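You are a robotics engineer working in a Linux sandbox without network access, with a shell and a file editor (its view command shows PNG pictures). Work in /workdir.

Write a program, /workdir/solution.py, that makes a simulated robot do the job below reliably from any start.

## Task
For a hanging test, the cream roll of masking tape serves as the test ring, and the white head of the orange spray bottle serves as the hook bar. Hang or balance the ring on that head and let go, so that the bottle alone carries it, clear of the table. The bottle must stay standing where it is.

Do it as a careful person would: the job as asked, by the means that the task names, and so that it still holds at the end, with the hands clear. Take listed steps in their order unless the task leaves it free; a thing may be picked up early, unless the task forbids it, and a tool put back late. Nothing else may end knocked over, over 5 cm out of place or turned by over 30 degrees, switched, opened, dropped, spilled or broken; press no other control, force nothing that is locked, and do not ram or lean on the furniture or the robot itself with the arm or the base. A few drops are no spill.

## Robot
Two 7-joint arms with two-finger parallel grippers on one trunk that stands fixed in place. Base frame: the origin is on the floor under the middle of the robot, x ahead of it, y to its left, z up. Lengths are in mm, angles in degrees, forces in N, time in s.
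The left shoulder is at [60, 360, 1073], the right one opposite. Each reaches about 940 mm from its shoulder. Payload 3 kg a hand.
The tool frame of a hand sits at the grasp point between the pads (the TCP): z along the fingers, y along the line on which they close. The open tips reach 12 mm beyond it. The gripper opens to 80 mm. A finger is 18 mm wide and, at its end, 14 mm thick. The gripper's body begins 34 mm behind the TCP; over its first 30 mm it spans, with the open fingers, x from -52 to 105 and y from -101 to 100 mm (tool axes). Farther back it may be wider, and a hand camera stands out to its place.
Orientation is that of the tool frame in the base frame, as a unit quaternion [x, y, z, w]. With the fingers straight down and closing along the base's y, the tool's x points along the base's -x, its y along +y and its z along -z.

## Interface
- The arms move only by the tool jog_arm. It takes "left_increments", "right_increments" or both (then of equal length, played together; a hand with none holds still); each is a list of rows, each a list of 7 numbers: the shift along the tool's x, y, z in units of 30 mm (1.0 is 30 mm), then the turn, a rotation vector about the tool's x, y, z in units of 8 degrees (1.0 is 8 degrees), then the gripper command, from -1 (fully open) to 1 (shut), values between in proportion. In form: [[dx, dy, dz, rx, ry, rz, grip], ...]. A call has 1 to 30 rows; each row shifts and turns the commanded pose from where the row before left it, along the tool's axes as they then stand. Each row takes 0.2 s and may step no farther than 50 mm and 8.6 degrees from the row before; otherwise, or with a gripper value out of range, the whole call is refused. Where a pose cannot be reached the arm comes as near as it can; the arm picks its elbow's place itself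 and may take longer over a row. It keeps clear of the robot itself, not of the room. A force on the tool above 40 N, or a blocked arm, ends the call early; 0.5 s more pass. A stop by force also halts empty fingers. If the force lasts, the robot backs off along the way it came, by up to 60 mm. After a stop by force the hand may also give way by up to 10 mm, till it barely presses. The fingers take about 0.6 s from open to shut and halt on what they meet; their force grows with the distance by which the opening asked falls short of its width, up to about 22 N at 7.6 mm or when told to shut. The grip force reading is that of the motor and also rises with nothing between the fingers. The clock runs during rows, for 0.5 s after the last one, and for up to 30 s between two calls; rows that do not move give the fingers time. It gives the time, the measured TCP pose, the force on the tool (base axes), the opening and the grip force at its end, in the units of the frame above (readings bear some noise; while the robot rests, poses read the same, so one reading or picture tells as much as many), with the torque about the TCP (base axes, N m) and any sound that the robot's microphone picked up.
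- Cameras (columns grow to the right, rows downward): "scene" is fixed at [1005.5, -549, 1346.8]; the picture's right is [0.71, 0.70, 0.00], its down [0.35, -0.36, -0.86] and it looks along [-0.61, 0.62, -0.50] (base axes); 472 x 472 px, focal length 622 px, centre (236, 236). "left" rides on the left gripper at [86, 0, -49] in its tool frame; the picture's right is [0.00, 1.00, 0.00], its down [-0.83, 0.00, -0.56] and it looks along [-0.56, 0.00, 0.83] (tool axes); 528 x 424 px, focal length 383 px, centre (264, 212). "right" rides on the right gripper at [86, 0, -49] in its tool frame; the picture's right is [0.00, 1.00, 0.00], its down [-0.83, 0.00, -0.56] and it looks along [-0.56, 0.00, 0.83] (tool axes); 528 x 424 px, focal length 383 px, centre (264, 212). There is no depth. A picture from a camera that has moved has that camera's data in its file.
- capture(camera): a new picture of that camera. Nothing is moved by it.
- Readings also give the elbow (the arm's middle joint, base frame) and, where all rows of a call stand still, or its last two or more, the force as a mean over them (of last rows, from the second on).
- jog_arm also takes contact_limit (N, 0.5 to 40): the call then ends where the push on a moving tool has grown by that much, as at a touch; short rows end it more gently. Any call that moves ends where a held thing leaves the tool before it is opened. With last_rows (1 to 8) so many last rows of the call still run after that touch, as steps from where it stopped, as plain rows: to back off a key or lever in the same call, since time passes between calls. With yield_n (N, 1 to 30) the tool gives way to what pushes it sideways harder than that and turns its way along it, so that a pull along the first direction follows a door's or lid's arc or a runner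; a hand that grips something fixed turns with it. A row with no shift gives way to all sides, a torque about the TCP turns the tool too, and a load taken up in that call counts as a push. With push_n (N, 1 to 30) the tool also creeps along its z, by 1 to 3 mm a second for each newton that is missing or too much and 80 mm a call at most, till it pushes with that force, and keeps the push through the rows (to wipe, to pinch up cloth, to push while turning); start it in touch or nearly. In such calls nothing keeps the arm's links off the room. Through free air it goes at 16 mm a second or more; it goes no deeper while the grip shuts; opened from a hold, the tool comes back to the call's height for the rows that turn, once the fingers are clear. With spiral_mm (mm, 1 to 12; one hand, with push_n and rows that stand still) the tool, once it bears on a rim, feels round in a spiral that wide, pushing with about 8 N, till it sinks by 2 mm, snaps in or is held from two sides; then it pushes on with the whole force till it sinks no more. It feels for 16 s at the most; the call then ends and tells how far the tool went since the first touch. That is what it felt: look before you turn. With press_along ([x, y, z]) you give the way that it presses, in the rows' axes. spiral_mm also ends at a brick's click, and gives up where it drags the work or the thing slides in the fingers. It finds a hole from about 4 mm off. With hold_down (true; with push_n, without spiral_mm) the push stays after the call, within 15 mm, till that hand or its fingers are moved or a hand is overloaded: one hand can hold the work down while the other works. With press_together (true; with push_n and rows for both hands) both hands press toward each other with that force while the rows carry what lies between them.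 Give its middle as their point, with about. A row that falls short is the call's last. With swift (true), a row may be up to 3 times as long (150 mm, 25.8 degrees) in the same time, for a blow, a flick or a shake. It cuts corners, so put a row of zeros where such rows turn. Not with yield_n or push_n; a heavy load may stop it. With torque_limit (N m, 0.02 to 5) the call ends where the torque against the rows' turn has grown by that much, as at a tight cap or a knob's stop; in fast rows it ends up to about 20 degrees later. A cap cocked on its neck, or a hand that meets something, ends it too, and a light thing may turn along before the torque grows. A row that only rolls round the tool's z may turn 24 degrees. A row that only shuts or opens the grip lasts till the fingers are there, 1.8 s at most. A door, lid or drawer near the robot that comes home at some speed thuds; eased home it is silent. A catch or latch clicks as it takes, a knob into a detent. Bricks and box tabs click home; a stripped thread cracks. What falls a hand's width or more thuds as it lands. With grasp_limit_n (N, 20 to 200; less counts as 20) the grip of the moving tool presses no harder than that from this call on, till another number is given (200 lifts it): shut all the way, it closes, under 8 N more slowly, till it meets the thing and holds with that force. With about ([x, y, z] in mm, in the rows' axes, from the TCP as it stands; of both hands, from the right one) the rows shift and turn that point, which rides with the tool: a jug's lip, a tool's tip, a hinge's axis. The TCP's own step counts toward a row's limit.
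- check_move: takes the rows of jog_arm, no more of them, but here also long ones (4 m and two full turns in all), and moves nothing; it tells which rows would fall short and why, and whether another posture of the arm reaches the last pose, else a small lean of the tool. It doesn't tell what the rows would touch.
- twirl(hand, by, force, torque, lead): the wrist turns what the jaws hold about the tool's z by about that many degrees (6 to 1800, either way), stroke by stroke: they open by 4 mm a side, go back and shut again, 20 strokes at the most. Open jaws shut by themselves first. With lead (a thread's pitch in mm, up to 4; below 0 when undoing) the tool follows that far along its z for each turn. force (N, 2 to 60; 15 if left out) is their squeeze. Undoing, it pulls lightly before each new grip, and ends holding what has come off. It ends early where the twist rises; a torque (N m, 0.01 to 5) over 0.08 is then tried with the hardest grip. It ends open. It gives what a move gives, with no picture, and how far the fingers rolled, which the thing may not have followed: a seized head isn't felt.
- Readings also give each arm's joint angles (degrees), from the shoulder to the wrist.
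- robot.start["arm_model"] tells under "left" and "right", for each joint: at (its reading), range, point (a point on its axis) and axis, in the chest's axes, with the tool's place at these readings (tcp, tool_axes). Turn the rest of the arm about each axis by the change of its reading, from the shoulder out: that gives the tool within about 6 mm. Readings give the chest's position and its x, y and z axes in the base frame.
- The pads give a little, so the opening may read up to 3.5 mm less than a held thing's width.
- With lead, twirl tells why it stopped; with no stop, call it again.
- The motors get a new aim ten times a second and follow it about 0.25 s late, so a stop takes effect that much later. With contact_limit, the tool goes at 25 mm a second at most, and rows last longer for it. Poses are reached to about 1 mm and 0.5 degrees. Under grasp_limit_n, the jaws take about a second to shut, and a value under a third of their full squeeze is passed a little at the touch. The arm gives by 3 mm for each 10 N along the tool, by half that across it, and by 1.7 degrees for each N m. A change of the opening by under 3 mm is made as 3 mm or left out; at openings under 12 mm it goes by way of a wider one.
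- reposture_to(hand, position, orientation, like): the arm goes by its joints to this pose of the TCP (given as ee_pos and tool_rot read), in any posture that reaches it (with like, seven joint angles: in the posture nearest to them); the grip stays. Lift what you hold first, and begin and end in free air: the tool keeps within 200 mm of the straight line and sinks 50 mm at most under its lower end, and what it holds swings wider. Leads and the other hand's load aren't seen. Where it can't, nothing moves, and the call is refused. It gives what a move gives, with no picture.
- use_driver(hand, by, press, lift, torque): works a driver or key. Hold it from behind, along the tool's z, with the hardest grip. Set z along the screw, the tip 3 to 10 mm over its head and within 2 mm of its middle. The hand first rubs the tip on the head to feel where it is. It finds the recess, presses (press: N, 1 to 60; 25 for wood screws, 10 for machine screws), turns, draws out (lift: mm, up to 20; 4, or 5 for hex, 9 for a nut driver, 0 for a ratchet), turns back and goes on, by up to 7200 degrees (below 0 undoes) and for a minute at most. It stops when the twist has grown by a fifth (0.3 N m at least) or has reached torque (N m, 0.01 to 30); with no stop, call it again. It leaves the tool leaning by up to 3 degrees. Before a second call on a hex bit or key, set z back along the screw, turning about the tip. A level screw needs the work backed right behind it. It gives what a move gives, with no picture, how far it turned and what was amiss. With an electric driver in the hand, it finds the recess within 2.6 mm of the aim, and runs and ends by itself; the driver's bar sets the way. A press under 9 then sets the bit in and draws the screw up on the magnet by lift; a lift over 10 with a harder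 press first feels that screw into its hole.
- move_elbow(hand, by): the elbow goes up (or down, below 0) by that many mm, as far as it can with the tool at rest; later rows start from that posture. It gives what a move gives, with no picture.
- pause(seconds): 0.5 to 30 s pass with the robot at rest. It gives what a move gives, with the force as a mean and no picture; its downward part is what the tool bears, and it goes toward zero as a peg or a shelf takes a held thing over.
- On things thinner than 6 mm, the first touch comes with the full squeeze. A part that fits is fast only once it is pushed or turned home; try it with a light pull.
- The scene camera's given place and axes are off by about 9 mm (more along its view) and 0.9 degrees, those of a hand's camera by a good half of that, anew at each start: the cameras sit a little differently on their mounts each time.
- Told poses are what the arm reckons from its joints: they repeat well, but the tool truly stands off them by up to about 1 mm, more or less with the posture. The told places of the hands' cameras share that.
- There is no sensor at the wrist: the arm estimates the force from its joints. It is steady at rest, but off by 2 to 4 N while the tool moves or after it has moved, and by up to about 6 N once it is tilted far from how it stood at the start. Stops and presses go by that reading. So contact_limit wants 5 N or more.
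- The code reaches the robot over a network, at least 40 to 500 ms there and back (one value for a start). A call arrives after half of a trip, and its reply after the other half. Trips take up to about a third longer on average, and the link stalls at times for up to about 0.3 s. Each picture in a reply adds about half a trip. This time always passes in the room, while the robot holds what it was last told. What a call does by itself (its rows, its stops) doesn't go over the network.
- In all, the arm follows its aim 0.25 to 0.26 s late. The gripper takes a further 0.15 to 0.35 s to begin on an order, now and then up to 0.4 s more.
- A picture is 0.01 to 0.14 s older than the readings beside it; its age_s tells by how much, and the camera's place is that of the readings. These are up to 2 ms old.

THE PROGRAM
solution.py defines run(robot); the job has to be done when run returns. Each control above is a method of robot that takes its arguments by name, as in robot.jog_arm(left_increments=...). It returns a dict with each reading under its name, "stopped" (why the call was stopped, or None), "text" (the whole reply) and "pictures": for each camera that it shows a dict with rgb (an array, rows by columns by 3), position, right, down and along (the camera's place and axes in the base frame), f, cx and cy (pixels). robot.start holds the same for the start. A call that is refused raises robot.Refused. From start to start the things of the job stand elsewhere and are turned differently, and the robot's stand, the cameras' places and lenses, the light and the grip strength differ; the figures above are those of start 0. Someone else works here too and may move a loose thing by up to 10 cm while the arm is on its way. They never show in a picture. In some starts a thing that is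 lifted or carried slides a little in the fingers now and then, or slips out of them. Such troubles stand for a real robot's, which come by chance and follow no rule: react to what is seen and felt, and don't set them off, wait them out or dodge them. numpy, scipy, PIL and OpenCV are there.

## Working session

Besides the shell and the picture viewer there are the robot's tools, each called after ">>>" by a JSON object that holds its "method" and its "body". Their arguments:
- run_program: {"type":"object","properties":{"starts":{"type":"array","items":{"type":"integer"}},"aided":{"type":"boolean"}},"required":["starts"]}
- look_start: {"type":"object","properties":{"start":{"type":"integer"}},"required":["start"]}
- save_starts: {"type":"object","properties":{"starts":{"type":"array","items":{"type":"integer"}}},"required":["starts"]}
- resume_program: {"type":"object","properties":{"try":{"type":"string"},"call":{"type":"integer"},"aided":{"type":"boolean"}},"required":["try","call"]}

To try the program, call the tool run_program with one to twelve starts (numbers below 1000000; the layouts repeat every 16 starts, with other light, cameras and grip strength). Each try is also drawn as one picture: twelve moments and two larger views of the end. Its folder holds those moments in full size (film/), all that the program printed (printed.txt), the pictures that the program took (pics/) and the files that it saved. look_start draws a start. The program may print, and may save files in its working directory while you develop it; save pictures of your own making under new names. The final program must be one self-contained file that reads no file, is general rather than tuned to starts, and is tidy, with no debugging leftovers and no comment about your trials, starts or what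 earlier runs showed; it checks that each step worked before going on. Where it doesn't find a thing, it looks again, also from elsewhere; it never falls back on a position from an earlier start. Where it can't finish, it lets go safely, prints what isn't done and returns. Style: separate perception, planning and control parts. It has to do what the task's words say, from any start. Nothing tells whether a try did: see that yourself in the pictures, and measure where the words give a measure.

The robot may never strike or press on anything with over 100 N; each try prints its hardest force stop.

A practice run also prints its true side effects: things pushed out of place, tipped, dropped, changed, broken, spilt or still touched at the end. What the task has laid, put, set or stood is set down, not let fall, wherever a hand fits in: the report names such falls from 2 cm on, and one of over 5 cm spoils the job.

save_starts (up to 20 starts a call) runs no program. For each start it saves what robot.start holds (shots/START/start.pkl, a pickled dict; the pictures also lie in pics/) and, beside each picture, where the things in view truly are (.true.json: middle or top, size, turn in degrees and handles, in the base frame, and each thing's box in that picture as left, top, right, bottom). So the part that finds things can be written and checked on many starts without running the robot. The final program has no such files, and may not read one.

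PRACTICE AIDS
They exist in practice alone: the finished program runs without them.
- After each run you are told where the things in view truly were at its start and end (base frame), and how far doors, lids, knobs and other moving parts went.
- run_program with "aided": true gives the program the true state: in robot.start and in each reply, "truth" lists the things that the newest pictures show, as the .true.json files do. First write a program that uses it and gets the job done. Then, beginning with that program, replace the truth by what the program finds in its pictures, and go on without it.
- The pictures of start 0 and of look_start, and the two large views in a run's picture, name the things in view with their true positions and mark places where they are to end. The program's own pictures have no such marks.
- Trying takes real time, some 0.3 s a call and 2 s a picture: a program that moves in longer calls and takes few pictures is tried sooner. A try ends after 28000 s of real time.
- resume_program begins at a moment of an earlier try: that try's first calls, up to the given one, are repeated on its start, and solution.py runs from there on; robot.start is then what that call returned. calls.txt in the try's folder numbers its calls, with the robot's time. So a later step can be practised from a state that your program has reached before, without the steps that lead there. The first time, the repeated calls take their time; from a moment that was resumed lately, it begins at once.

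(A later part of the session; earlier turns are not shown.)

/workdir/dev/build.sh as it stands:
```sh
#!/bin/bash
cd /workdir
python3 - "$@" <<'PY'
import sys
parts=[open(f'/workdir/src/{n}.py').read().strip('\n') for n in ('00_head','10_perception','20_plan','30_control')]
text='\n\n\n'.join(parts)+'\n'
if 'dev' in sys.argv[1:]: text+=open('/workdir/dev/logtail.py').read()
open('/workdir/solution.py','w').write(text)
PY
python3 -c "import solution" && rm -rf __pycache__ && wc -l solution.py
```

View /workdir/runs/022_start130/film.png

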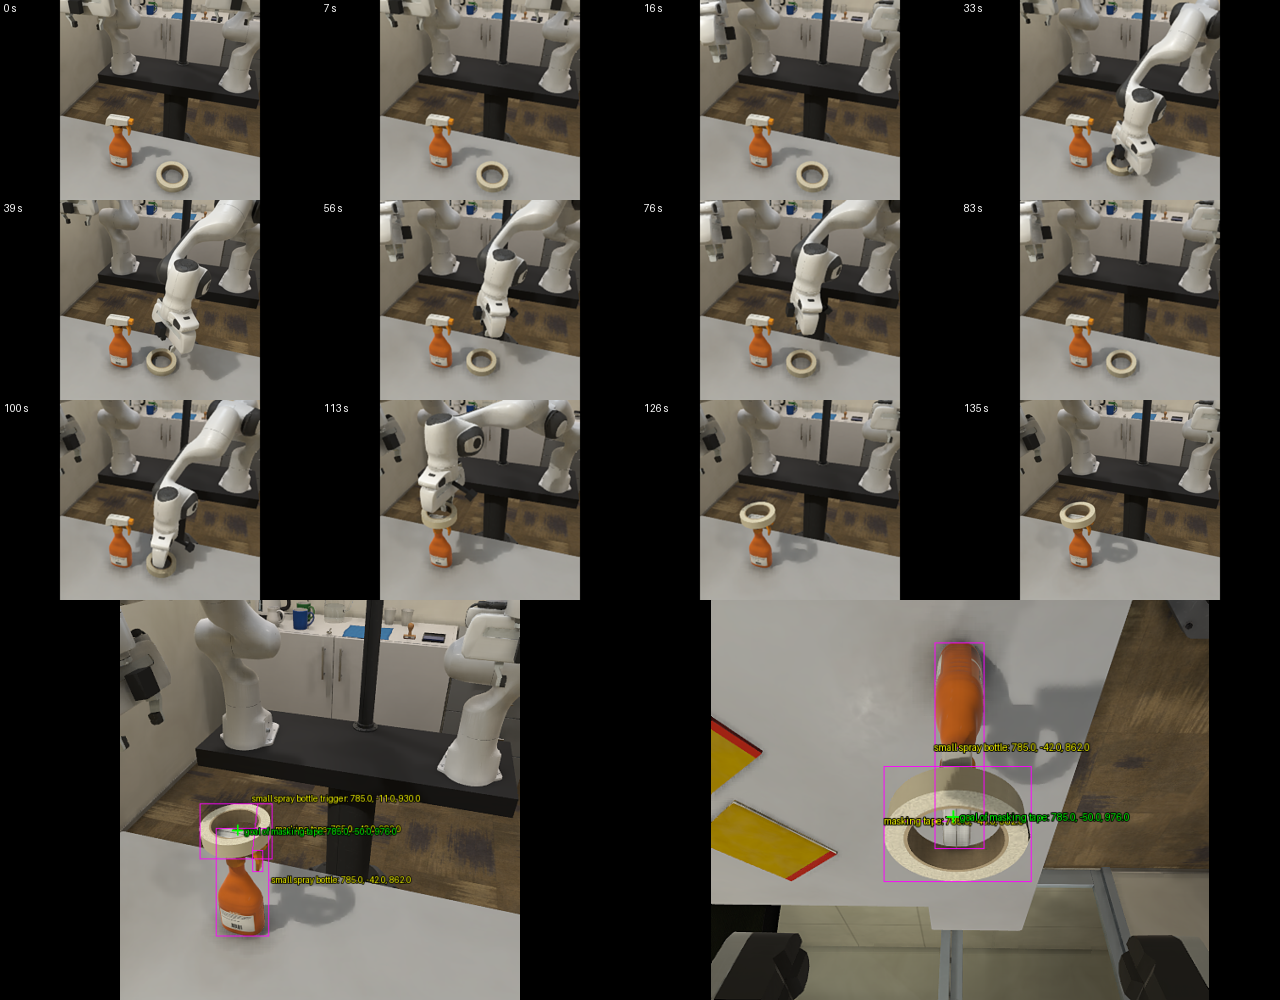

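>>> {"method": "run_program", "body": {"starts": [200,201,202,203,204,205,206,207,208,209,210,211], "aided": false}}

```text
start 200: the program ran to its end; ended at 67 s after 38 calls; force stops 0; side effects: none; picture: runs/023_start200/film.png
truly, at the start (base frame, mm): masking tape middle [750.0, 100.0, 762.0], turned -90.0 degrees; small spray bottle middle [735.0, -92.0, 862.0], turned -90.0 degrees; small spray bottle trigger middle [735.0, -61.0, 930.0], turned to -0.0 degrees (shut 0.0, open 20.0)
truly, at the end (base frame, mm): masking tape middle [735.0, -85.0, 984.0], turned -122.0 degrees; small spray bottle middle [735.0, -92.0, 862.0], turned -90.0 degrees; small spray bottle trigger middle [735.0, -61.0, 930.0], turned to -0.0 degrees (shut 0.0, open 20.0)
truly, parts that move: small spray bottle trigger turns from 0 (shut) to 20 (open) degrees: -0 at the start, -0 to -0 on the way, -0 at the end
Done: the roll rests on the bottle's head.

start 201: the program ran to its end; ended at 60 s after 35 calls; force stops 0; side effects: none; picture: runs/023_start201/film.png
truly, at the start (base frame, mm): masking tape middle [700.0, 150.0, 762.0], turned -90.0 degrees; small spray bottle middle [685.0, -42.0, 862.0], turned -90.0 degrees; small spray bottle trigger middle [685.0, -11.0, 930.0], turned to -0.0 degrees (shut 0.0, open 20.0)
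truly, at the end (base frame, mm): masking tape middle [686.0, -35.0, 984.0], turned -118.0 degrees; small spray bottle middle [685.0, -41.0, 862.0], turned -90.0 degrees; small spray bottle trigger middle [685.0, -11.0, 930.0], turned to -0.0 degrees (shut 0.0, open 20.0)
truly, parts that move: small spray bottle trigger turns from 0 (shut) to 20 (open) degrees: -0 at the start, -0 to -0 on the way, -0 at the end
Done: the roll rests on the bottle's head.

start 202: the program ran to its end; ended at 71 s after 41 calls; force stops 0; side effects: none; picture: runs/023_start202/film.png
truly, at the start (base frame, mm): masking tape middle [750.0, 100.0, 762.0], turned -90.0 degrees; small spray bottle middle [735.0, -92.0, 862.0], turned -90.0 degrees; small spray bottle trigger middle [735.0, -61.0, 930.0], turned to -0.0 degrees (shut 0.0, open 20.0)
truly, at the end (base frame, mm): masking tape middle [736.0, -85.0, 984.0], turned -127.0 degrees; small spray bottle middle [735.0, -92.0, 862.0], turned -90.0 degrees; small spray bottle trigger middle [735.0, -61.0, 930.0], turned to -0.0 degrees (shut 0.0, open 20.0)
truly, parts that move: small spray bottle trigger turns from 0 (shut) to 20 (open) degrees: -0 at the start, -0 to -0 on the way, -0 at the end
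Done: the roll rests on the bottle's head.

start 203: the program ran to its end; ended at 228 s after 103 calls; force stops 0; side effects: none; picture: runs/023_start203/film.png
truly, at the start (base frame, mm): masking tape middle [850.0, 0.0, 762.0], turned -90.0 degrees; small spray bottle middle [835.0, -192.0, 862.0], turned -90.0 degrees; small spray bottle trigger middle [835.0, -161.0, 930.0], turned to -0.0 degrees (shut 0.0, open 20.0)
truly, at the end (base frame, mm): masking tape middle [835.0, -186.0, 984.0], turned -71.0 degrees; small spray bottle middle [835.0, -191.0, 862.0], turned -90.0 degrees; small spray bottle trigger middle [835.0, -161.0, 930.0], turned to -0.0 degrees (shut 0.0, open 20.0)
truly, parts that move: small spray bottle trigger turns from 0 (shut) to 20 (open) degrees: -0 at the start, -0 to -0 on the way, -0 at the end; left notepad cover turns from 0 (shut) to 182 (open) degrees: -0 at the start, -0 to -0 on the way, -0 at the end; right notepad cover turns from 0 (shut) to 182 (open) degrees: -0 at the start, -0 to -0 on the way, -0 at the end
Trying again: the roll slipped out of the fingers
Trying again: the roll slipped out of the fingers
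Trying again: the roll slipped out of the fingers
Done: the roll rests on the bottle's head.

start 204: the program ran to its end; ended at 108 s after 51 calls; force stops 0; side effects: none; picture: runs/023_start204/film.png
truly, at the start (base frame, mm): masking tape middle [750.0, 50.0, 762.0], turned -90.0 degrees; small spray bottle middle [735.0, -142.0, 862.0], turned -90.0 degrees; small spray bottle trigger middle [735.0, -111.0, 930.0], turned to -0.0 degrees (shut 0.0, open 20.0)
truly, at the end (base frame, mm): masking tape middle [735.0, -133.0, 984.0], turned 45.0 degrees; small spray bottle middle [735.0, -142.0, 862.0], turned -90.0 degrees; small spray bottle trigger middle [735.0, -111.0, 930.0], turned to -0.0 degrees (shut 0.0, open 20.0)
truly, parts that move: small spray bottle trigger turns from 0 (shut) to 20 (open) degrees: -0 at the start, -0 to -0 on the way, -0 at the end; left notepad cover turns from 0 (shut) to 182 (open) degrees: -0 at the start, -0 to -0 on the way, -0 at the end
Trying again: the fingers missed the roll's wall
Done: the roll rests on the bottle's head.

start 205: the program ran to its end; ended at 74 s after 38 calls; force stops 0; side effects: none; picture: runs/023_start205/film.png
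truly, at the start (base frame, mm): masking tape middle [700.0, 50.0, 762.0], turned -90.0 degrees; small spray bottle middle [685.0, -142.0, 862.0], turned -90.0 degrees; small spray bottle trigger middle [685.0, -111.0, 930.0], turned to -0.0 degrees (shut 0.0, open 20.0)
truly, at the end (base frame, mm): masking tape middle [685.0, -138.0, 983.0], turned -46.0 degrees; small spray bottle middle [685.0, -142.0, 862.0], turned -90.0 degrees; small spray bottle trigger middle [685.0, -111.0, 930.0], turned to -0.0 degrees (shut 0.0, open 20.0)
truly, parts that move: small spray bottle trigger turns from 0 (shut) to 20 (open) degrees: -0 at the start, -0 to -0 on the way, -0 at the end; left notepad cover turns from 0 (shut) to 182 (open) degrees: -0 at the start, -0 to -0 on the way, -0 at the end
Done: the roll rests on the bottle's head.

start 206: the program ran to its end; ended at 138 s after 65 calls; force stops 1, the hardest at 40 N; side effects: none; picture: runs/023_start206/film.png
truly, at the start (base frame, mm): masking tape middle [850.0, 50.0, 762.0], turned -90.0 degrees; small spray bottle middle [835.0, -142.0, 862.0], turned -90.0 degrees; small spray bottle trigger middle [835.0, -111.0, 930.0], turned to -0.0 degrees (shut 0.0, open 20.0)
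truly, at the end (base frame, mm): masking tape middle [835.0, -143.0, 982.0], turned -122.0 degrees; small spray bottle middle [835.0, -141.0, 862.0], turned -90.0 degrees; small spray bottle trigger middle [835.0, -111.0, 930.0], turned to -0.0 degrees (shut 0.0, open 20.0)
truly, parts that move: small spray bottle trigger turns from 0 (shut) to 20 (open) degrees: -0 at the start, -0 to -0 on the way, -0 at the end; left notepad cover turns from 0 (shut) to 182 (open) degrees: -0 at the start, -0 to -0 on the way, -0 at the end; right notepad cover turns from 0 (shut) to 182 (open) degrees: -0 at the start, -0 to -0 on the way, -0 at the end
Done: the roll rests on the bottle's head.

start 207: the program ran to its end; ended at 72 s after 38 calls; force stops 0; side effects: none; picture: runs/023_start207/film.png
truly, at the start (base frame, mm): masking tape middle [700.0, 50.0, 762.0], turned -90.0 degrees; small spray bottle middle [685.0, -142.0, 862.0], turned -90.0 degrees; small spray bottle trigger middle [685.0, -111.0, 930.0], turned to -0.0 degrees (shut 0.0, open 20.0)
truly, at the end (base frame, mm): masking tape middle [686.0, -136.0, 984.0], turned -27.0 degrees; small spray bottle middle [685.0, -141.0, 862.0], turned -90.0 degrees; small spray bottle trigger middle [685.0, -111.0, 930.0], turned to -0.0 degrees (shut 0.0, open 20.0)
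truly, parts that move: small spray bottle trigger turns from 0 (shut) to 20 (open) degrees: -0 at the start, -0 to -0 on the way, -0 at the end; left notepad cover turns from 0 (shut) to 182 (open) degrees: -0 at the start, -0 to -0 on the way, -0 at the end
Done: the roll rests on the bottle's head.

start 208: the program ran to its end; ended at 72 s after 38 calls; force stops 0; side effects: none; picture: runs/023_start208/film.png
truly, at the start (base frame, mm): masking tape middle [700.0, 0.0, 762.0], turned -90.0 degrees; small spray bottle middle [685.0, -192.0, 862.0], turned -90.0 degrees; small spray bottle trigger middle [685.0, -161.0, 930.0], turned to -0.0 degrees (shut 0.0, open 20.0)
truly, at the end (base frame, mm): masking tape middle [685.0, -185.0, 984.0], turned -35.0 degrees; small spray bottle middle [685.0, -192.0, 862.0], turned -90.0 degrees; small spray bottle trigger middle [685.0, -161.0, 930.0], turned to -0.0 degrees (shut 0.0, open 20.0)
truly, parts that move: small spray bottle trigger turns from 0 (shut) to 20 (open) degrees: -0 at the start, -0 to -0 on the way, -0 at the end; left notepad cover turns from 0 (shut) to 182 (open) degrees: -0 at the start, -0 to -0 on the way, -0 at the end
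Done: the roll rests on the bottle's head.

start 209: the program ran to its end; ended at 160 s after 70 calls; force stops 0; side effects: none; picture: runs/023_start209/film.png
truly, at the start (base frame, mm): masking tape middle [900.0, 50.0, 762.0], turned -90.0 degrees; small spray bottle middle [885.0, -142.0, 862.0], turned -90.0 degrees
truly, at the end (base frame, mm): masking tape middle [886.0, -136.0, 984.0], turned -39.0 degrees; small spray bottle middle [885.0, -142.0, 862.0], turned -90.0 degrees; small spray bottle trigger middle [885.0, -111.0, 930.0], turned to -0.0 degrees (shut 0.0, open 20.0)
truly, parts that move: small spray bottle trigger turns from 0 (shut) to 20 (open) degrees: -0 at the start, -0 to -0 on the way, -0 at the end; left notepad cover turns from 0 (shut) to 182 (open) degrees: -0 at the start, -0 to -0 on the way, -0 at the end
Trying again: the roll slipped out of the fingers
Done: the roll rests on the bottle's head.

start 210: the program ran to its end; ended at 78 s after 47 calls; force stops 0; side effects: none; picture: runs/023_start210/film.png
truly, at the start (base frame, mm): masking tape middle [800.0, 150.0, 762.0], turned -90.0 degrees; small spray bottle middle [785.0, -42.0, 862.0], turned -90.0 degrees; small spray bottle trigger middle [785.0, -11.0, 930.0], turned to -0.0 degrees (shut 0.0, open 20.0)
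truly, at the end (base frame, mm): masking tape middle [785.0, -44.0, 981.0], turned -136.0 degrees; small spray bottle middle [785.0, -42.0, 862.0], turned -90.0 degrees; small spray bottle trigger middle [785.0, -11.0, 930.0], turned to -0.0 degrees (shut 0.0, open 20.0)
truly, parts that move: small spray bottle trigger turns from 0 (shut) to 20 (open) degrees: -0 at the start, -0 to -0 on the way, -0 at the end; left notepad cover turns from 0 (shut) to 182 (open) degrees: -0 at the start, -0 to -0 on the way, -0 at the end; right notepad cover turns from 0 (shut) to 182 (open) degrees: -0 at the start, -0 to -0 on the way, -0 at the end
Trying again: the roll is no longer between the fingers
Done: the roll rests on the bottle's head.

start 211: the program ran to its end; ended at 144 s after 67 calls; force stops 0; side effects: none; picture: runs/023_start211/film.png
truly, at the start (base frame, mm): masking tape middle [850.0, 100.0, 762.0], turned -90.0 degrees; small spray bottle middle [835.0, -92.0, 862.0], turned -90.0 degrees
truly, at the end (base frame, mm): masking tape middle [836.0, -93.0, 982.0], turned -79.0 degrees; small spray bottle middle [835.0, -92.0, 862.0], turned -90.0 degrees; small spray bottle trigger middle [835.0, -61.0, 930.0], turned to -0.0 degrees (shut 0.0, open 20.0)
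truly, parts that move: small spray bottle trigger turns from 0 (shut) to 20 (open) degrees: -0 at the start, -0 to -0 on the way, -0 at the end; left notepad cover turns from 0 (shut) to 182 (open) degrees: -0 at the start, -0 to -0 on the way, -0 at the end; right notepad cover turns from 0 (shut) to 182 (open) degrees: -0 at the start, -0 to -0 on the way, -0 at the end
Trying again: the roll slipped out of the fingers
Done: the roll rests on the bottle's head.
```

```bash
cd /workdir; cp solution.py dev/solution_clean_v3.py; cat runs/023_start206/calls.txt | paste - - - -; cat > dev/peek.py <<'PY'
def run(robot):
    print(robot.start.get("text"))
PY
cp dev/peek.py solution.py
```

```text
1 0.1 s capture	2 0.4 s capture	3 0.6 s capture	4 5.8 s capture
5 6.1 s capture	6 6.3 s capture	7 12.7 s jog_arm	8 19.6 s jog_arm
9 19.8 s capture	10 21.5 s jog_arm	11 28.2 s jog_arm	12 29.9 s jog_arm
13 30.8 s jog_arm	14 34.9 s jog_arm	15 35.7 s jog_arm	16 38.0 s jog_arm
17 38.2 s capture	18 38.5 s capture	19 38.7 s capture	20 47.8 s jog_arm
21 47.9 s capture	22 49.6 s jog_arm	23 56.3 s jog_arm	24 58.3 s jog_arm
25 59.2 s jog_arm	26 65.3 s jog_arm	27 66.2 s jog_arm	28 68.5 s jog_arm
29 68.6 s capture	30 68.9 s capture	31 69.2 s capture	32 75.7 s jog_arm
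33 75.8 s capture	34 81.6 s jog_arm	35 87.8 s jog_arm	36 87.9 s capture
37 90.0 s jog_arm	38 97.0 s jog_arm	39 97.9 s jog_arm	40 98.0 s capture
41 99.4 s jog_arm	42 100.7 s jog_arm	43 104.8 s jog_arm	44 110.2 s jog_arm
45 110.4 s capture	46 111.7 s jog_arm	47 113.6 s jog_arm	48 113.7 s capture
49 114.8 s jog_arm	50 115.7 s jog_arm	51 117.8 s jog_arm	52 117.9 s capture
53 119.0 s jog_arm	54 119.9 s jog_arm	55 122.5 s jog_arm	56 122.7 s capture
57 124.1 s jog_arm	58 124.3 s capture	59 126.4 s jog_arm	60 130.5 s jog_arm
61 130.6 s capture	62 130.9 s capture	63 131.2 s capture	64 137.7 s pause
65 137.8 s capture			
```

View /workdir/runs/023_start206/film.png

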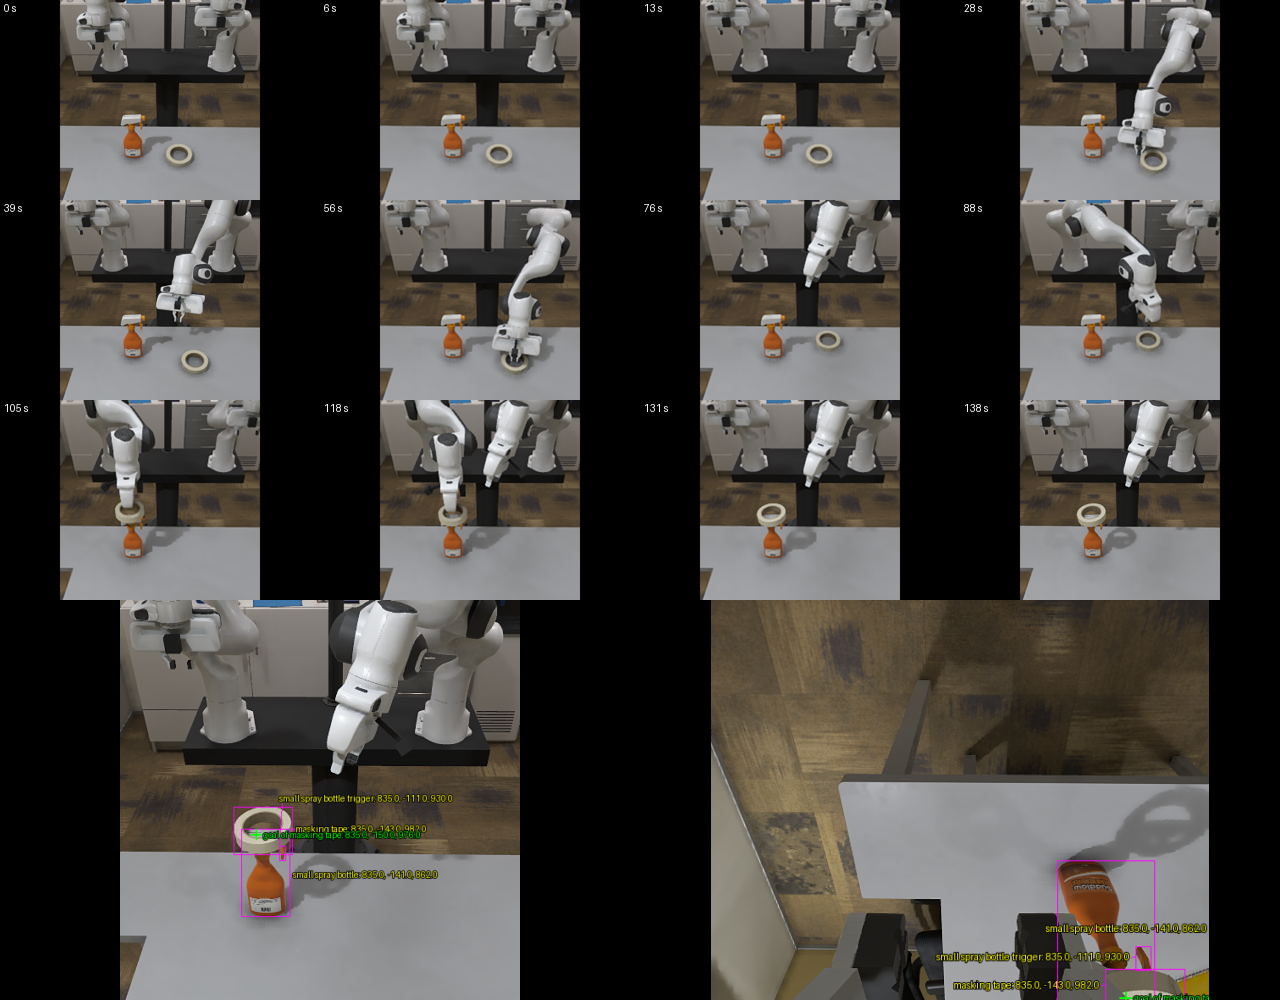

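>>> {"method": "resume_program", "body": {"try": "023_start206", "call": 12, "aided": true}}

```text
start 206: the program ran to its end; ended at 30 s after 0 calls; force stops 1, the hardest at 40 N; side effects: none; picture: runs/024_start206/film.png
truly, at the start (base frame, mm): masking tape middle [850.0, 50.0, 762.0], turned -90.0 degrees; small spray bottle middle [835.0, -142.0, 862.0], turned -90.0 degrees; small spray bottle trigger middle [835.0, -111.0, 930.0], turned to -0.0 degrees (shut 0.0, open 20.0)
truly, at the end (base frame, mm): masking tape middle [886.0, 115.0, 762.0], turned -91.0 degrees; small spray bottle middle [835.0, -142.0, 862.0], turned -90.0 degrees; small spray bottle trigger middle [835.0, -111.0, 930.0], turned to -0.0 degrees (shut 0.0, open 20.0); yellow notepad middle [1220.0, 226.0, 752.0], turned -49.0 degrees; left notepad cover middle [1221.0, 225.0, 755.0], turned to -0.0 degrees (shut 0.0, open 182.0); yellow notepad middle [1265.0, -30.0, 752.0], turned 37.0 degrees; right notepad cover middle [1266.0, -30.0, 755.0], turned to -0.0 degrees (shut 0.0, open 182.0)
truly, parts that move: small spray bottle trigger turns from 0 (shut) to 20 (open) degrees: -0 at the start, -0 to -0 on the way, -0 at the end; left notepad cover turns from 0 (shut) to 182 (open) degrees: -0 at the start, -0 to -0 on the way, -0 at the end; right notepad cover turns from 0 (shut) to 182 (open) degrees: -0 at the start, -0 to -0 on the way, -0 at the end
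time: 29.9
left_ee_pos: [837.1, 51.6, 765.1]
left_tool_rot: [0.95, -0.082, 0.301, 0.027]
left_wrist_force: [-1.2, 0.6, -1.2]
left_wrist_torque: [-0.28, 0.03, -0.2]
left_finger_gap: 0.0
left_grasp_force: 0.0
left_joint angles: [13.4, 69.9, 9.5, 64.4, -47.6, 15.0, -133.0]
left_elbow: [373.1, 270.8, 1105.0]
right_ee_pos: [460.0, -359.4, 1162.3]
right_tool_rot: [-0.001, 1.0, 0.002, -0.002]
right_wrist_force: [0.3, -0.7, -1.2]
right_wrist_torque: [0.08, 0.03, 0.01]
right_finger_gap: 80.1
right_grasp_force: 0.1
right_joint angles: [2.3, -28.8, -1.9, 133.8, -0.8, 75.1, 0.8]
right_elbow: [-20.2, -365.9, 1389.9]
left joints allow a turn about the tool's z of: [80.0, -310.0]
chest position: [-0.0, 0.1, 1073.0]
chest axes: [[1.0, 0.0, 0.0], [0.0, 1.0, 0.0], [0.0, 0.0, 1.0]]
stops so far: 1, the hardest at 40 N
stopped in row 6 (left hand): the force on the tool passed its limit at 40 N (the readings are from after the stop); the commanded pose is now the measured one
```

>>> {"method": "resume_program", "body": {"try": "023_start206", "call": 24, "aided": true}}

```text
start 206: the program ran to its end; ended at 58 s after 0 calls; force stops 1, the hardest at 40 N; side effects: none; picture: runs/025_start206/film.png
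truly, at the start (base frame, mm): masking tape middle [850.0, 50.0, 762.0], turned -90.0 degrees; small spray bottle middle [835.0, -142.0, 862.0], turned -90.0 degrees; small spray bottle trigger middle [835.0, -111.0, 930.0], turned to -0.0 degrees (shut 0.0, open 20.0)
truly, at the end (base frame, mm): masking tape middle [886.0, 115.0, 762.0], turned -91.0 degrees; small spray bottle middle [835.0, -142.0, 862.0], turned -90.0 degrees; small spray bottle trigger middle [835.0, -111.0, 930.0], turned to -0.0 degrees (shut 0.0, open 20.0); yellow notepad middle [1265.0, -30.0, 752.0], turned 37.0 degrees; right notepad cover middle [1266.0, -30.0, 755.0], turned to -0.0 degrees (shut 0.0, open 182.0)
truly, parts that move: small spray bottle trigger turns from 0 (shut) to 20 (open) degrees: -0 at the start, -0 to -0 on the way, -0 at the end; right notepad cover turns from 0 (shut) to 182 (open) degrees: -0 at the start, -0 to -0 on the way, -0 at the end
time: 58.3
left_ee_pos: [873.8, 115.0, 764.9]
left_tool_rot: [0.972, -0.087, 0.216, 0.019]
left_wrist_force: [-0.8, -0.3, -1.3]
left_wrist_torque: [-0.21, 0.01, 0.02]
left_finger_gap: 0.0
left_grasp_force: 0.0
left_joint angles: [5.9, 76.5, 20.1, 51.0, -35.4, 31.9, -156.9]
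left_elbow: [381.1, 297.8, 1072.0]
right_ee_pos: [459.9, -359.4, 1162.4]
right_tool_rot: [-0.001, 1.0, 0.002, -0.002]
right_wrist_force: [0.8, 1.1, -0.3]
right_wrist_torque: [-0.13, 0.0, -0.04]
right_finger_gap: 80.1
right_grasp_force: 0.1
right_joint angles: [2.3, -28.8, -1.9, 133.8, -0.8, 75.1, 0.8]
right_elbow: [-20.2, -365.9, 1389.9]
left joints allow a turn about the tool's z of: [50.0, -310.0]
chest position: [-0.0, 0.1, 1073.0]
chest axes: [[1.0, 0.0, 0.0], [0.0, 1.0, 0.0], [0.0, 0.0, 1.0]]
stops so far: 1, the hardest at 40 N
stopped in row 7 (left hand): the force on the tool changed by as much as was asked; the commanded pose now lies on the row's line, as far along as the tool got
```

```bash
cd /workdir; cat > solution.py <<'PY'
import numpy as np
from scipy.spatial.transform import Rotation as R
def run(robot):
    r=robot.start
    A=R.from_quat(r['left_tool_rot']).as_matrix()
    print(r['left_ee_pos'],r['left_wrist_force'])
    d=A.T@[0,0,-1.0]/30
    for i in range(16):
        r=robot.jog_arm(left_increments=[[*map(float,d),0,0,0,1]])
        print(i,r['left_ee_pos'],r['left_wrist_force'],r['left_wrist_torque'],r['left_finger_gap'],r['stopped'])
        if r['stopped'] or np.linalg.norm(r['left_wrist_force'])>25: break
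PY
```

```text
(no output)
```

>>> {"method": "resume_program", "body": {"try": "023_start206", "call": 11, "aided": true}}

```text
start 206: the program ran to its end; ended at 42 s after 16 calls; force stops 0; side effects: none; picture: runs/026_start206/film.png
truly, at the start (base frame, mm): masking tape middle [850.0, 50.0, 762.0], turned -90.0 degrees; small spray bottle middle [835.0, -142.0, 862.0], turned -90.0 degrees; small spray bottle trigger middle [835.0, -111.0, 930.0], turned to -0.0 degrees (shut 0.0, open 20.0)
truly, at the end (base frame, mm): masking tape middle [883.0, 110.0, 762.0], turned -90.0 degrees; small spray bottle middle [835.0, -142.0, 862.0], turned -90.0 degrees; small spray bottle trigger middle [835.0, -111.0, 930.0], turned to -0.0 degrees (shut 0.0, open 20.0); yellow notepad middle [1220.0, 226.0, 752.0], turned -49.0 degrees; left notepad cover middle [1221.0, 225.0, 755.0], turned to -0.0 degrees (shut 0.0, open 182.0); yellow notepad middle [1265.0, -30.0, 752.0], turned 37.0 degrees; right notepad cover middle [1266.0, -30.0, 755.0], turned to -0.0 degrees (shut 0.0, open 182.0)
truly, parts that move: small spray bottle trigger turns from 0 (shut) to 20 (open) degrees: -0 at the start, -0 to -0 on the way, -0 at the end; left notepad cover turns from 0 (shut) to 182 (open) degrees: -0 at the start, -0 to -0 on the way, -0 at the end; right notepad cover turns from 0 (shut) to 182 (open) degrees: -0 at the start, -0 to -0 on the way, -0 at the end
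[837.3, 51.5, 769.6] [-1.1, -0.3, 0.2]
0 [837.4, 51.5, 768.7] [-1.5, 0.5, -0.2] [-0.31, 0.29, -0.17] 0.0 None
1 [837.4, 51.5, 767.5] [-0.9, 1.5, -1.1] [-0.4, 0.28, -0.22] 0.0 None
2 [837.3, 51.2, 766.4] [-0.5, 2.2, -0.8] [-0.5, 0.35, -0.29] 0.0 None
3 [837.2, 51.5, 765.4] [-0.8, 2.4, -0.4] [-0.52, 0.38, -0.28] 0.0 None
4 [837.1, 51.5, 765.0] [-1.2, 2.0, -1.3] [-0.51, 0.24, -0.3] 0.0 None
5 [837.1, 51.5, 765.0] [-1.0, 2.2, 0.8] [-0.47, 0.24, -0.28] 0.0 None
6 [837.1, 51.5, 765.0] [-1.7, 2.6, 2.5] [-0.47, 0.23, -0.27] 0.0 None
7 [837.1, 51.5, 765.0] [-2.5, 3.1, 4.1] [-0.49, 0.24, -0.31] 0.0 None
8 [837.1, 51.5, 765.0] [-3.1, 3.1, 5.5] [-0.46, 0.24, -0.26] 0.0 None
9 [837.0, 51.5, 765.0] [-3.9, 3.8, 7.2] [-0.46, 0.25, -0.29] 0.0 None
10 [837.0, 51.5, 765.0] [-4.4, 4.2, 8.7] [-0.46, 0.3, -0.28] 0.0 None
11 [837.0, 51.5, 765.0] [-5.1, 4.6, 10.1] [-0.46, 0.29, -0.27] 0.0 None
12 [837.0, 51.5, 765.0] [-5.8, 5.0, 11.7] [-0.43, 0.31, -0.3] 0.0 None
13 [837.0, 51.5, 765.0] [-6.6, 5.2, 13.0] [-0.43, 0.33, -0.29] 0.0 None
14 [837.0, 51.5, 765.0] [-7.4, 5.9, 14.7] [-0.43, 0.32, -0.3] 0.0 None
15 [837.0, 51.5, 765.0] [-8.0, 6.1, 16.1] [-0.41, 0.34, -0.28] 0.0 None
```

```bash
cd /workdir; cat > solution.py <<'PY'
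import numpy as np
from scipy.spatial.transform import Rotation as R
def run(robot):
    r=robot.start
    A=R.from_quat(r['left_tool_rot']).as_matrix()
    def row(v): return [*map(float,A.T@np.array(v,float)/30),0,0,0,1]
    def show(t): print(t,r['time'],r['left_ee_pos'],r['left_wrist_force'],r['left_finger_gap'],(r['stopped'] or '')[:100])
    for step in (1.5,1.5,1.5,1.5,3,3,3,3,.7,.7,.7,.7):
        r=robot.jog_arm(left_increments=[row([0,0,-step])]*30,contact_limit=6.0); show(step)
        r=robot.jog_arm(left_increments=[row([-8,-2,9])])
PY
```

```text
(no output)
```

>>> {"method": "resume_program", "body": {"try": "023_start206", "call": 11, "aided": true}}

```text
start 206: the program ran to its end; ended at 73 s after 24 calls; force stops 1, the hardest at 40 N; side effects: none; picture: runs/027_start206/film.png
truly, at the start (base frame, mm): masking tape middle [850.0, 50.0, 762.0], turned -90.0 degrees; small spray bottle middle [835.0, -142.0, 862.0], turned -90.0 degrees; small spray bottle trigger middle [835.0, -111.0, 930.0], turned to -0.0 degrees (shut 0.0, open 20.0)
truly, at the end (base frame, mm): masking tape middle [883.0, 110.0, 762.0], turned -90.0 degrees; small spray bottle middle [835.0, -142.0, 862.0], turned -90.0 degrees; small spray bottle trigger middle [835.0, -111.0, 930.0], turned to -0.0 degrees (shut 0.0, open 20.0)
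truly, parts that move: small spray bottle trigger turns from 0 (shut) to 20 (open) degrees: -0 at the start, -0 to -0 on the way, -0 at the end; right notepad cover turns from 0 (shut) to 182 (open) degrees: -0 at the start, -0 to -0 on the way, -0 at the end
1.5 30.2 [837.3, 51.6, 765.1] [-5.9, 2.0, 3.4] 0.0 stopped in row 7 (left hand): the force on the tool changed by as much as was asked; the commanded p
1.5 33.8 [828.9, 49.1, 765.1] [-0.7, 1.0, -1.6] 0.0 stopped in row 9 (left hand): the force on the tool changed by as much as was asked; the commanded p
1.5 37.4 [820.2, 46.9, 765.1] [-1.3, -0.1, -1.4] 0.0 stopped in row 10 (left hand): the force on the tool changed by as much as was asked; the commanded 
1.5 40.9 [812.4, 45.6, 764.9] [-2.5, 0.1, -0.7] 0.0 stopped in row 9 (left hand): the force on the tool changed by as much as was asked; the commanded p
3 43.7 [804.5, 43.1, 765.2] [-3.8, 0.8, -1.6] 0.0 stopped in row 6 (left hand): the force on the tool changed by as much as was asked; the commanded p
3 46.3 [796.7, 41.7, 765.3] [-1.4, 2.0, -0.8] 0.0 stopped in row 5 (left hand): the force on the tool passed its limit at 40 N (the readings are from 
3 48.9 [788.3, 39.3, 765.2] [-3.8, 1.4, -0.9] 0.0 stopped in row 5 (left hand): the force on the tool changed by as much as was asked; the commanded p
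3 51.6 [780.8, 37.5, 765.1] [-1.7, 1.3, 0.3] 0.0 stopped in row 5 (left hand): the force on the tool changed by as much as was asked; the commanded p
0.7 57.1 [772.9, 35.6, 765.2] [-1.9, 1.8, -1.3] 0.0 stopped in row 19 (left hand): the force on the tool changed by as much as was asked; the commanded 
0.7 62.2 [764.6, 32.9, 765.1] [-1.7, -0.7, 0.7] 0.0 stopped in row 17 (left hand): the force on the tool changed by as much as was asked; the commanded 
0.7 67.0 [756.6, 30.9, 765.1] [-3.5, 1.0, -0.1] 0.0 stopped in row 17 (left hand): the force on the tool changed by as much as was asked; the commanded 
0.7 72.0 [748.9, 29.1, 765.2] [-4.1, 1.9, 1.4] 0.0 stopped in row 16 (left hand): the force on the tool changed by as much as was asked; the commanded
```

```bash
cd /workdir; cat > solution.py <<'PY'
import numpy as np
from scipy.spatial.transform import Rotation as R
def run(robot):
    r=robot.start; rng=np.random.default_rng(1)
    A=R.from_quat(r['left_tool_rot']).as_matrix()
    def row(v): return [*map(float,A.T@np.array(v,float)/30),0,0,0,1]
    r=robot.jog_arm(left_increments=[row([-15,-5,1])]*2)
    home=np.array(r['left_ee_pos'])
    for step in (3,1.5,1.0,.6):
        n=0; f=0
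        for i in range(40):
            r=robot.jog_arm(left_increments=[row([0,0,-step])]*30,contact_limit=6.0)
            n+='passed its limit' in (r['stopped'] or ''); f+=r['left_ee_pos'][2]>766
            r=robot.jog_arm(left_increments=[row(home+rng.uniform([-15,-15,0],[15,15,3])-r['left_ee_pos'])])
        print(step,'hard',n,'early',f,[l for l in r['text'].split('\n') if 'stops so' in l])
PY
```

```text
(no output)
```

>>> {"method": "resume_program", "body": {"try": "023_start206", "call": 11, "aided": true}}

```text
start 206: the program ran to its end; ended at 648 s after 321 calls; force stops 8, the hardest at 40 N; side effects: none; picture: runs/028_start206/film.png
truly, at the start (base frame, mm): masking tape middle [850.0, 50.0, 762.0], turned -90.0 degrees; small spray bottle middle [835.0, -142.0, 862.0], turned -90.0 degrees; small spray bottle trigger middle [835.0, -111.0, 930.0], turned to -0.0 degrees (shut 0.0, open 20.0)
truly, at the end (base frame, mm): masking tape middle [883.0, 110.0, 762.0], turned -90.0 degrees; small spray bottle middle [835.0, -142.0, 862.0], turned -90.0 degrees; small spray bottle trigger middle [835.0, -111.0, 930.0], turned to -0.0 degrees (shut 0.0, open 20.0)
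truly, parts that move: small spray bottle trigger turns from 0 (shut) to 20 (open) degrees: -0 at the start, -0 to -0 on the way, -0 at the end; right notepad cover turns from 0 (shut) to 182 (open) degrees: -0 at the start, -0 to -0 on the way, -0 at the end
3 hard 4 early 0 ['stops so far: 4, the hardest at 40 N']
1.5 hard 2 early 0 ['stops so far: 6, the hardest at 40 N']
1.0 hard 1 early 0 ['stops so far: 7, the hardest at 40 N']
0.6 hard 1 early 0 ['stops so far: 8, the hardest at 40 N']
```

```bash
cd /workdir; dev/build.sh; cmp solution.py dev/solution_clean_v3.py && echo same
```

```text
1315 solution.py
same
```

>>> {"method": "run_program", "body": {"starts": [1009,1011,1019,1022,1025,1027,1035,1038,1041,1043,1051,1057], "aided": false}}

```text
start 1009: the program ran to its end; ended at 102 s after 47 calls; force stops 0; side effects: none; picture: runs/029_start1009/film.png
truly, at the start (base frame, mm): masking tape middle [900.0, 50.0, 762.0], turned -90.0 degrees; small spray bottle middle [885.0, -142.0, 862.0], turned -90.0 degrees
truly, at the end (base frame, mm): masking tape middle [885.0, -135.0, 984.0], turned -39.0 degrees; small spray bottle middle [885.0, -142.0, 862.0], turned -90.0 degrees; small spray bottle trigger middle [885.0, -111.0, 930.0], turned to -0.0 degrees (shut 0.0, open 20.0)
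truly, parts that move: small spray bottle trigger turns from 0 (shut) to 20 (open) degrees: -0 at the start, -0 to -0 on the way, -0 at the end; left notepad cover turns from 0 (shut) to 182 (open) degrees: -0 at the start, -0 to -0 on the way, -0 at the end
Done: the roll rests on the bottle's head.

start 1011: the program ran to its end; ended at 109 s after 49 calls; force stops 0; side effects: none; picture: runs/029_start1011/film.png
truly, at the start (base frame, mm): masking tape middle [850.0, 100.0, 762.0], turned -90.0 degrees; small spray bottle middle [835.0, -92.0, 862.0], turned -90.0 degrees
truly, at the end (base frame, mm): masking tape middle [835.0, -84.0, 984.0], turned -90.0 degrees; small spray bottle middle [835.0, -92.0, 862.0], turned -90.0 degrees; small spray bottle trigger middle [835.0, -61.0, 930.0], turned to -0.0 degrees (shut 0.0, open 20.0)
truly, parts that move: small spray bottle trigger turns from 0 (shut) to 20 (open) degrees: -0 at the start, -0 to -0 on the way, -0 at the end; left notepad cover turns from 0 (shut) to 182 (open) degrees: -0 at the start, -0 to -0 on the way, -0 at the end; right notepad cover turns from 0 (shut) to 182 (open) degrees: -0 at the start, -0 to -0 on the way, -0 at the end
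Done: the roll rests on the bottle's head.

start 1019: the program ran to its end; ended at 126 s after 61 calls; force stops 0; side effects: none; picture: runs/029_start1019/film.png
truly, at the start (base frame, mm): masking tape middle [850.0, 0.0, 762.0], turned -90.0 degrees; small spray bottle middle [835.0, -192.0, 862.0], turned -90.0 degrees; small spray bottle trigger middle [835.0, -161.0, 930.0], turned to -0.0 degrees (shut 0.0, open 20.0)
truly, at the end (base frame, mm): masking tape middle [834.0, -186.0, 984.0], turned -74.0 degrees; small spray bottle middle [835.0, -192.0, 862.0], turned -90.0 degrees; small spray bottle trigger middle [835.0, -161.0, 930.0], turned to -0.0 degrees (shut 0.0, open 20.0)
truly, parts that move: small spray bottle trigger turns from 0 (shut) to 20 (open) degrees: -0 at the start, -0 to -0 on the way, -0 at the end; left notepad cover turns from 0 (shut) to 182 (open) degrees: -0 at the start, -0 to -0 on the way, -0 at the end; right notepad cover turns from 0 (shut) to 182 (open) degrees: -0 at the start, -0 to -0 on the way, -0 at the end
Done: the roll rests on the bottle's head.

start 1022: the program ran to its end; ended at 142 s after 68 calls; force stops 0; side effects: none; picture: runs/029_start1022/film.png
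truly, at the start (base frame, mm): masking tape middle [850.0, 50.0, 762.0], turned -90.0 degrees; small spray bottle middle [835.0, -142.0, 862.0], turned -90.0 degrees; small spray bottle trigger middle [835.0, -111.0, 930.0], turned to -0.0 degrees (shut 0.0, open 20.0)
truly, at the end (base frame, mm): masking tape middle [835.0, -138.0, 984.0], turned -116.0 degrees; small spray bottle middle [835.0, -142.0, 862.0], turned -90.0 degrees; small spray bottle trigger middle [835.0, -111.0, 930.0], turned to -0.0 degrees (shut 0.0, open 20.0)
truly, parts that move: small spray bottle trigger turns from 0 (shut) to 20 (open) degrees: -0 at the start, -0 to -0 on the way, -0 at the end; left notepad cover turns from 0 (shut) to 182 (open) degrees: -0 at the start, -0 to -0 on the way, -0 at the end; right notepad cover turns from 0 (shut) to 182 (open) degrees: -0 at the start, -0 to -0 on the way, -0 at the end
Trying again: the roll slipped out of the fingers
Done: the roll rests on the bottle's head.

start 1025: the program ran to its end; ended at 96 s after 47 calls; force stops 0; side effects: none; picture: runs/029_start1025/film.png
truly, at the start (base frame, mm): masking tape middle [900.0, 50.0, 762.0], turned -90.0 degrees; small spray bottle middle [885.0, -142.0, 862.0], turned -90.0 degrees
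truly, at the end (base frame, mm): masking tape middle [885.0, -136.0, 984.0], turned -55.0 degrees; small spray bottle middle [885.0, -142.0, 862.0], turned -90.0 degrees; small spray bottle trigger middle [885.0, -111.0, 930.0], turned to -0.0 degrees (shut 0.0, open 20.0)
truly, parts that move: small spray bottle trigger turns from 0 (shut) to 20 (open) degrees: -0 at the start, -0 to -0 on the way, -0 at the end; left notepad cover turns from 0 (shut) to 182 (open) degrees: -0 at the start, -0 to -0 on the way, -0 at the end
Done: the roll rests on the bottle's head.

start 1027: the program ran to its end; ended at 96 s after 48 calls; force stops 0; side effects: none; picture: runs/029_start1027/film.png
truly, at the start (base frame, mm): masking tape middle [850.0, 100.0, 762.0], turned -90.0 degrees; small spray bottle middle [835.0, -92.0, 862.0], turned -90.0 degrees
truly, at the end (base frame, mm): masking tape middle [835.0, -86.0, 984.0], turned -83.0 degrees; small spray bottle middle [835.0, -91.0, 862.0], turned -90.0 degrees; small spray bottle trigger middle [835.0, -61.0, 930.0], turned to -0.0 degrees (shut 0.0, open 20.0)
truly, parts that move: small spray bottle trigger turns from 0 (shut) to 20 (open) degrees: -0 at the start, -0 to -0 on the way, -0 at the end; left notepad cover turns from 0 (shut) to 182 (open) degrees: -0 at the start, -0 to -0 on the way, -0 at the end; right notepad cover turns from 0 (shut) to 182 (open) degrees: -0 at the start, -0 to -0 on the way, -0 at the end
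Done: the roll rests on the bottle's head.

start 1035: the program ran to its end; ended at 140 s after 62 calls; force stops 0; side effects: none; picture: runs/029_start1035/film.png
truly, at the start (base frame, mm): masking tape middle [850.0, 0.0, 762.0], turned -90.0 degrees; small spray bottle middle [835.0, -192.0, 862.0], turned -90.0 degrees
truly, at the end (base frame, mm): masking tape middle [835.0, -185.0, 984.0], turned -78.0 degrees; small spray bottle middle [835.0, -191.0, 862.0], turned -90.0 degrees; small spray bottle trigger middle [835.0, -161.0, 930.0], turned to -0.0 degrees (shut 0.0, open 20.0)
truly, parts that move: small spray bottle trigger turns from 0 (shut) to 20 (open) degrees: -0 at the start, -0 to -0 on the way, -0 at the end; left notepad cover turns from 0 (shut) to 182 (open) degrees: -0 at the start, -0 to -0 on the way, -0 at the end; right notepad cover turns from 0 (shut) to 182 (open) degrees: -0 at the start, -0 to -0 on the way, -0 at the end
Done: the roll rests on the bottle's head.

start 1038: the program ran to its end; ended at 103 s after 50 calls; force stops 0; side effects: none; picture: runs/029_start1038/film.png
truly, at the start (base frame, mm): masking tape middle [850.0, 50.0, 762.0], turned -90.0 degrees; small spray bottle middle [835.0, -142.0, 862.0], turned -90.0 degrees; small spray bottle trigger middle [835.0, -111.0, 930.0], turned to -0.0 degrees (shut 0.0, open 20.0)
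truly, at the end (base frame, mm): masking tape middle [835.0, -138.0, 984.0], turned -85.0 degrees; small spray bottle middle [835.0, -142.0, 862.0], turned -90.0 degrees; small spray bottle trigger middle [835.0, -111.0, 930.0], turned to -0.0 degrees (shut 0.0, open 20.0)
truly, parts that move: small spray bottle trigger turns from 0 (shut) to 20 (open) degrees: -0 at the start, -0 to -0 on the way, -0 at the end; left notepad cover turns from 0 (shut) to 182 (open) degrees: -0 at the start, -0 to -0 on the way, -0 at the end; right notepad cover turns from 0 (shut) to 182 (open) degrees: -0 at the start, -0 to -0 on the way, -0 at the end
Done: the roll rests on the bottle's head.

start 1041: the program ran to its end; ended at 135 s after 62 calls; force stops 0; side effects: none; picture: runs/029_start1041/film.png
truly, at the start (base frame, mm): masking tape middle [900.0, 50.0, 762.0], turned -90.0 degrees; small spray bottle middle [885.0, -142.0, 862.0], turned -90.0 degrees; small spray bottle trigger middle [885.0, -111.0, 930.0], turned to -0.0 degrees (shut 0.0, open 20.0)
truly, at the end (base frame, mm): masking tape middle [886.0, -136.0, 984.0], turned -38.0 degrees; small spray bottle middle [885.0, -142.0, 862.0], turned -90.0 degrees; small spray bottle trigger middle [885.0, -111.0, 930.0], turned to -0.0 degrees (shut 0.0, open 20.0)
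truly, parts that move: small spray bottle trigger turns from 0 (shut) to 20 (open) degrees: -0 at the start, -0 to -0 on the way, -0 at the end; left notepad cover turns from 0 (shut) to 182 (open) degrees: -0 at the start, -0 to -0 on the way, -0 at the end; right notepad cover turns from 0 (shut) to 182 (open) degrees: -0 at the start, -0 to -0 on the way, -0 at the end
Done: the roll rests on the bottle's head.

start 1043: the program ran to its end; ended at 114 s after 50 calls; force stops 0; side effects: none; picture: runs/029_start1043/film.png
truly, at the start (base frame, mm): masking tape middle [850.0, 100.0, 762.0], turned -90.0 degrees; small spray bottle middle [835.0, -92.0, 862.0], turned -90.0 degrees
truly, at the end (base frame, mm): masking tape middle [836.0, -86.0, 984.0], turned -101.0 degrees; small spray bottle middle [835.0, -92.0, 862.0], turned -90.0 degrees; small spray bottle trigger middle [835.0, -61.0, 930.0], turned to -0.0 degrees (shut 0.0, open 20.0)
truly, parts that move: small spray bottle trigger turns from 0 (shut) to 20 (open) degrees: -0 at the start, -0 to -0 on the way, -0 at the end; left notepad cover turns from 0 (shut) to 182 (open) degrees: -0 at the start, -0 to -0 on the way, -0 at the end; right notepad cover turns from 0 (shut) to 182 (open) degrees: -0 at the start, -0 to -0 on the way, -0 at the end
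Done: the roll rests on the bottle's head.

start 1051: the program ran to its end; ended at 119 s after 56 calls; force stops 0; side effects: none; picture: runs/029_start1051/film.png
truly, at the start (base frame, mm): masking tape middle [850.0, 0.0, 762.0], turned -90.0 degrees; small spray bottle middle [835.0, -192.0, 862.0], turned -90.0 degrees
truly, at the end (base frame, mm): masking tape middle [836.0, -183.0, 984.0], turned -93.0 degrees; small spray bottle middle [835.0, -191.0, 862.0], turned -90.0 degrees; small spray bottle trigger middle [835.0, -161.0, 930.0], turned to -0.0 degrees (shut 0.0, open 20.0)
truly, parts that move: small spray bottle trigger turns from 0 (shut) to 20 (open) degrees: -0 at the start, -0 to -0 on the way, -0 at the end; left notepad cover turns from 0 (shut) to 182 (open) degrees: -0 at the start, -0 to -0 on the way, -0 at the end; right notepad cover turns from 0 (shut) to 182 (open) degrees: -0 at the start, -0 to -0 on the way, -0 at the end
Done: the roll rests on the bottle's head.

start 1057: the program ran to its end; ended at 138 s after 60 calls; force stops 1, the hardest at 40 N; side effects: none; picture: runs/029_start1057/film.png
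truly, at the start (base frame, mm): masking tape middle [900.0, 50.0, 762.0], turned -90.0 degrees; small spray bottle middle [885.0, -142.0, 862.0], turned -90.0 degrees
truly, at the end (base frame, mm): masking tape middle [886.0, -136.0, 984.0], turned -60.0 degrees; small spray bottle middle [885.0, -142.0, 862.0], turned -90.0 degrees; small spray bottle trigger middle [885.0, -111.0, 930.0], turned to -0.0 degrees (shut 0.0, open 20.0)
truly, parts that move: small spray bottle trigger turns from 0 (shut) to 20 (open) degrees: -0 at the start, -0 to -0 on the way, -0 at the end; left notepad cover turns from 0 (shut) to 182 (open) degrees: -0 at the start, -0 to -0 on the way, -0 at the end
Trying again: drawing the roll nearer was stopped: stopped in row 10 (left hand): the force on the tool passed its limit at 40 N (the readings are from after the stop); the commanded pose is now the measured one
Done: the roll rests on the bottle's head.
```

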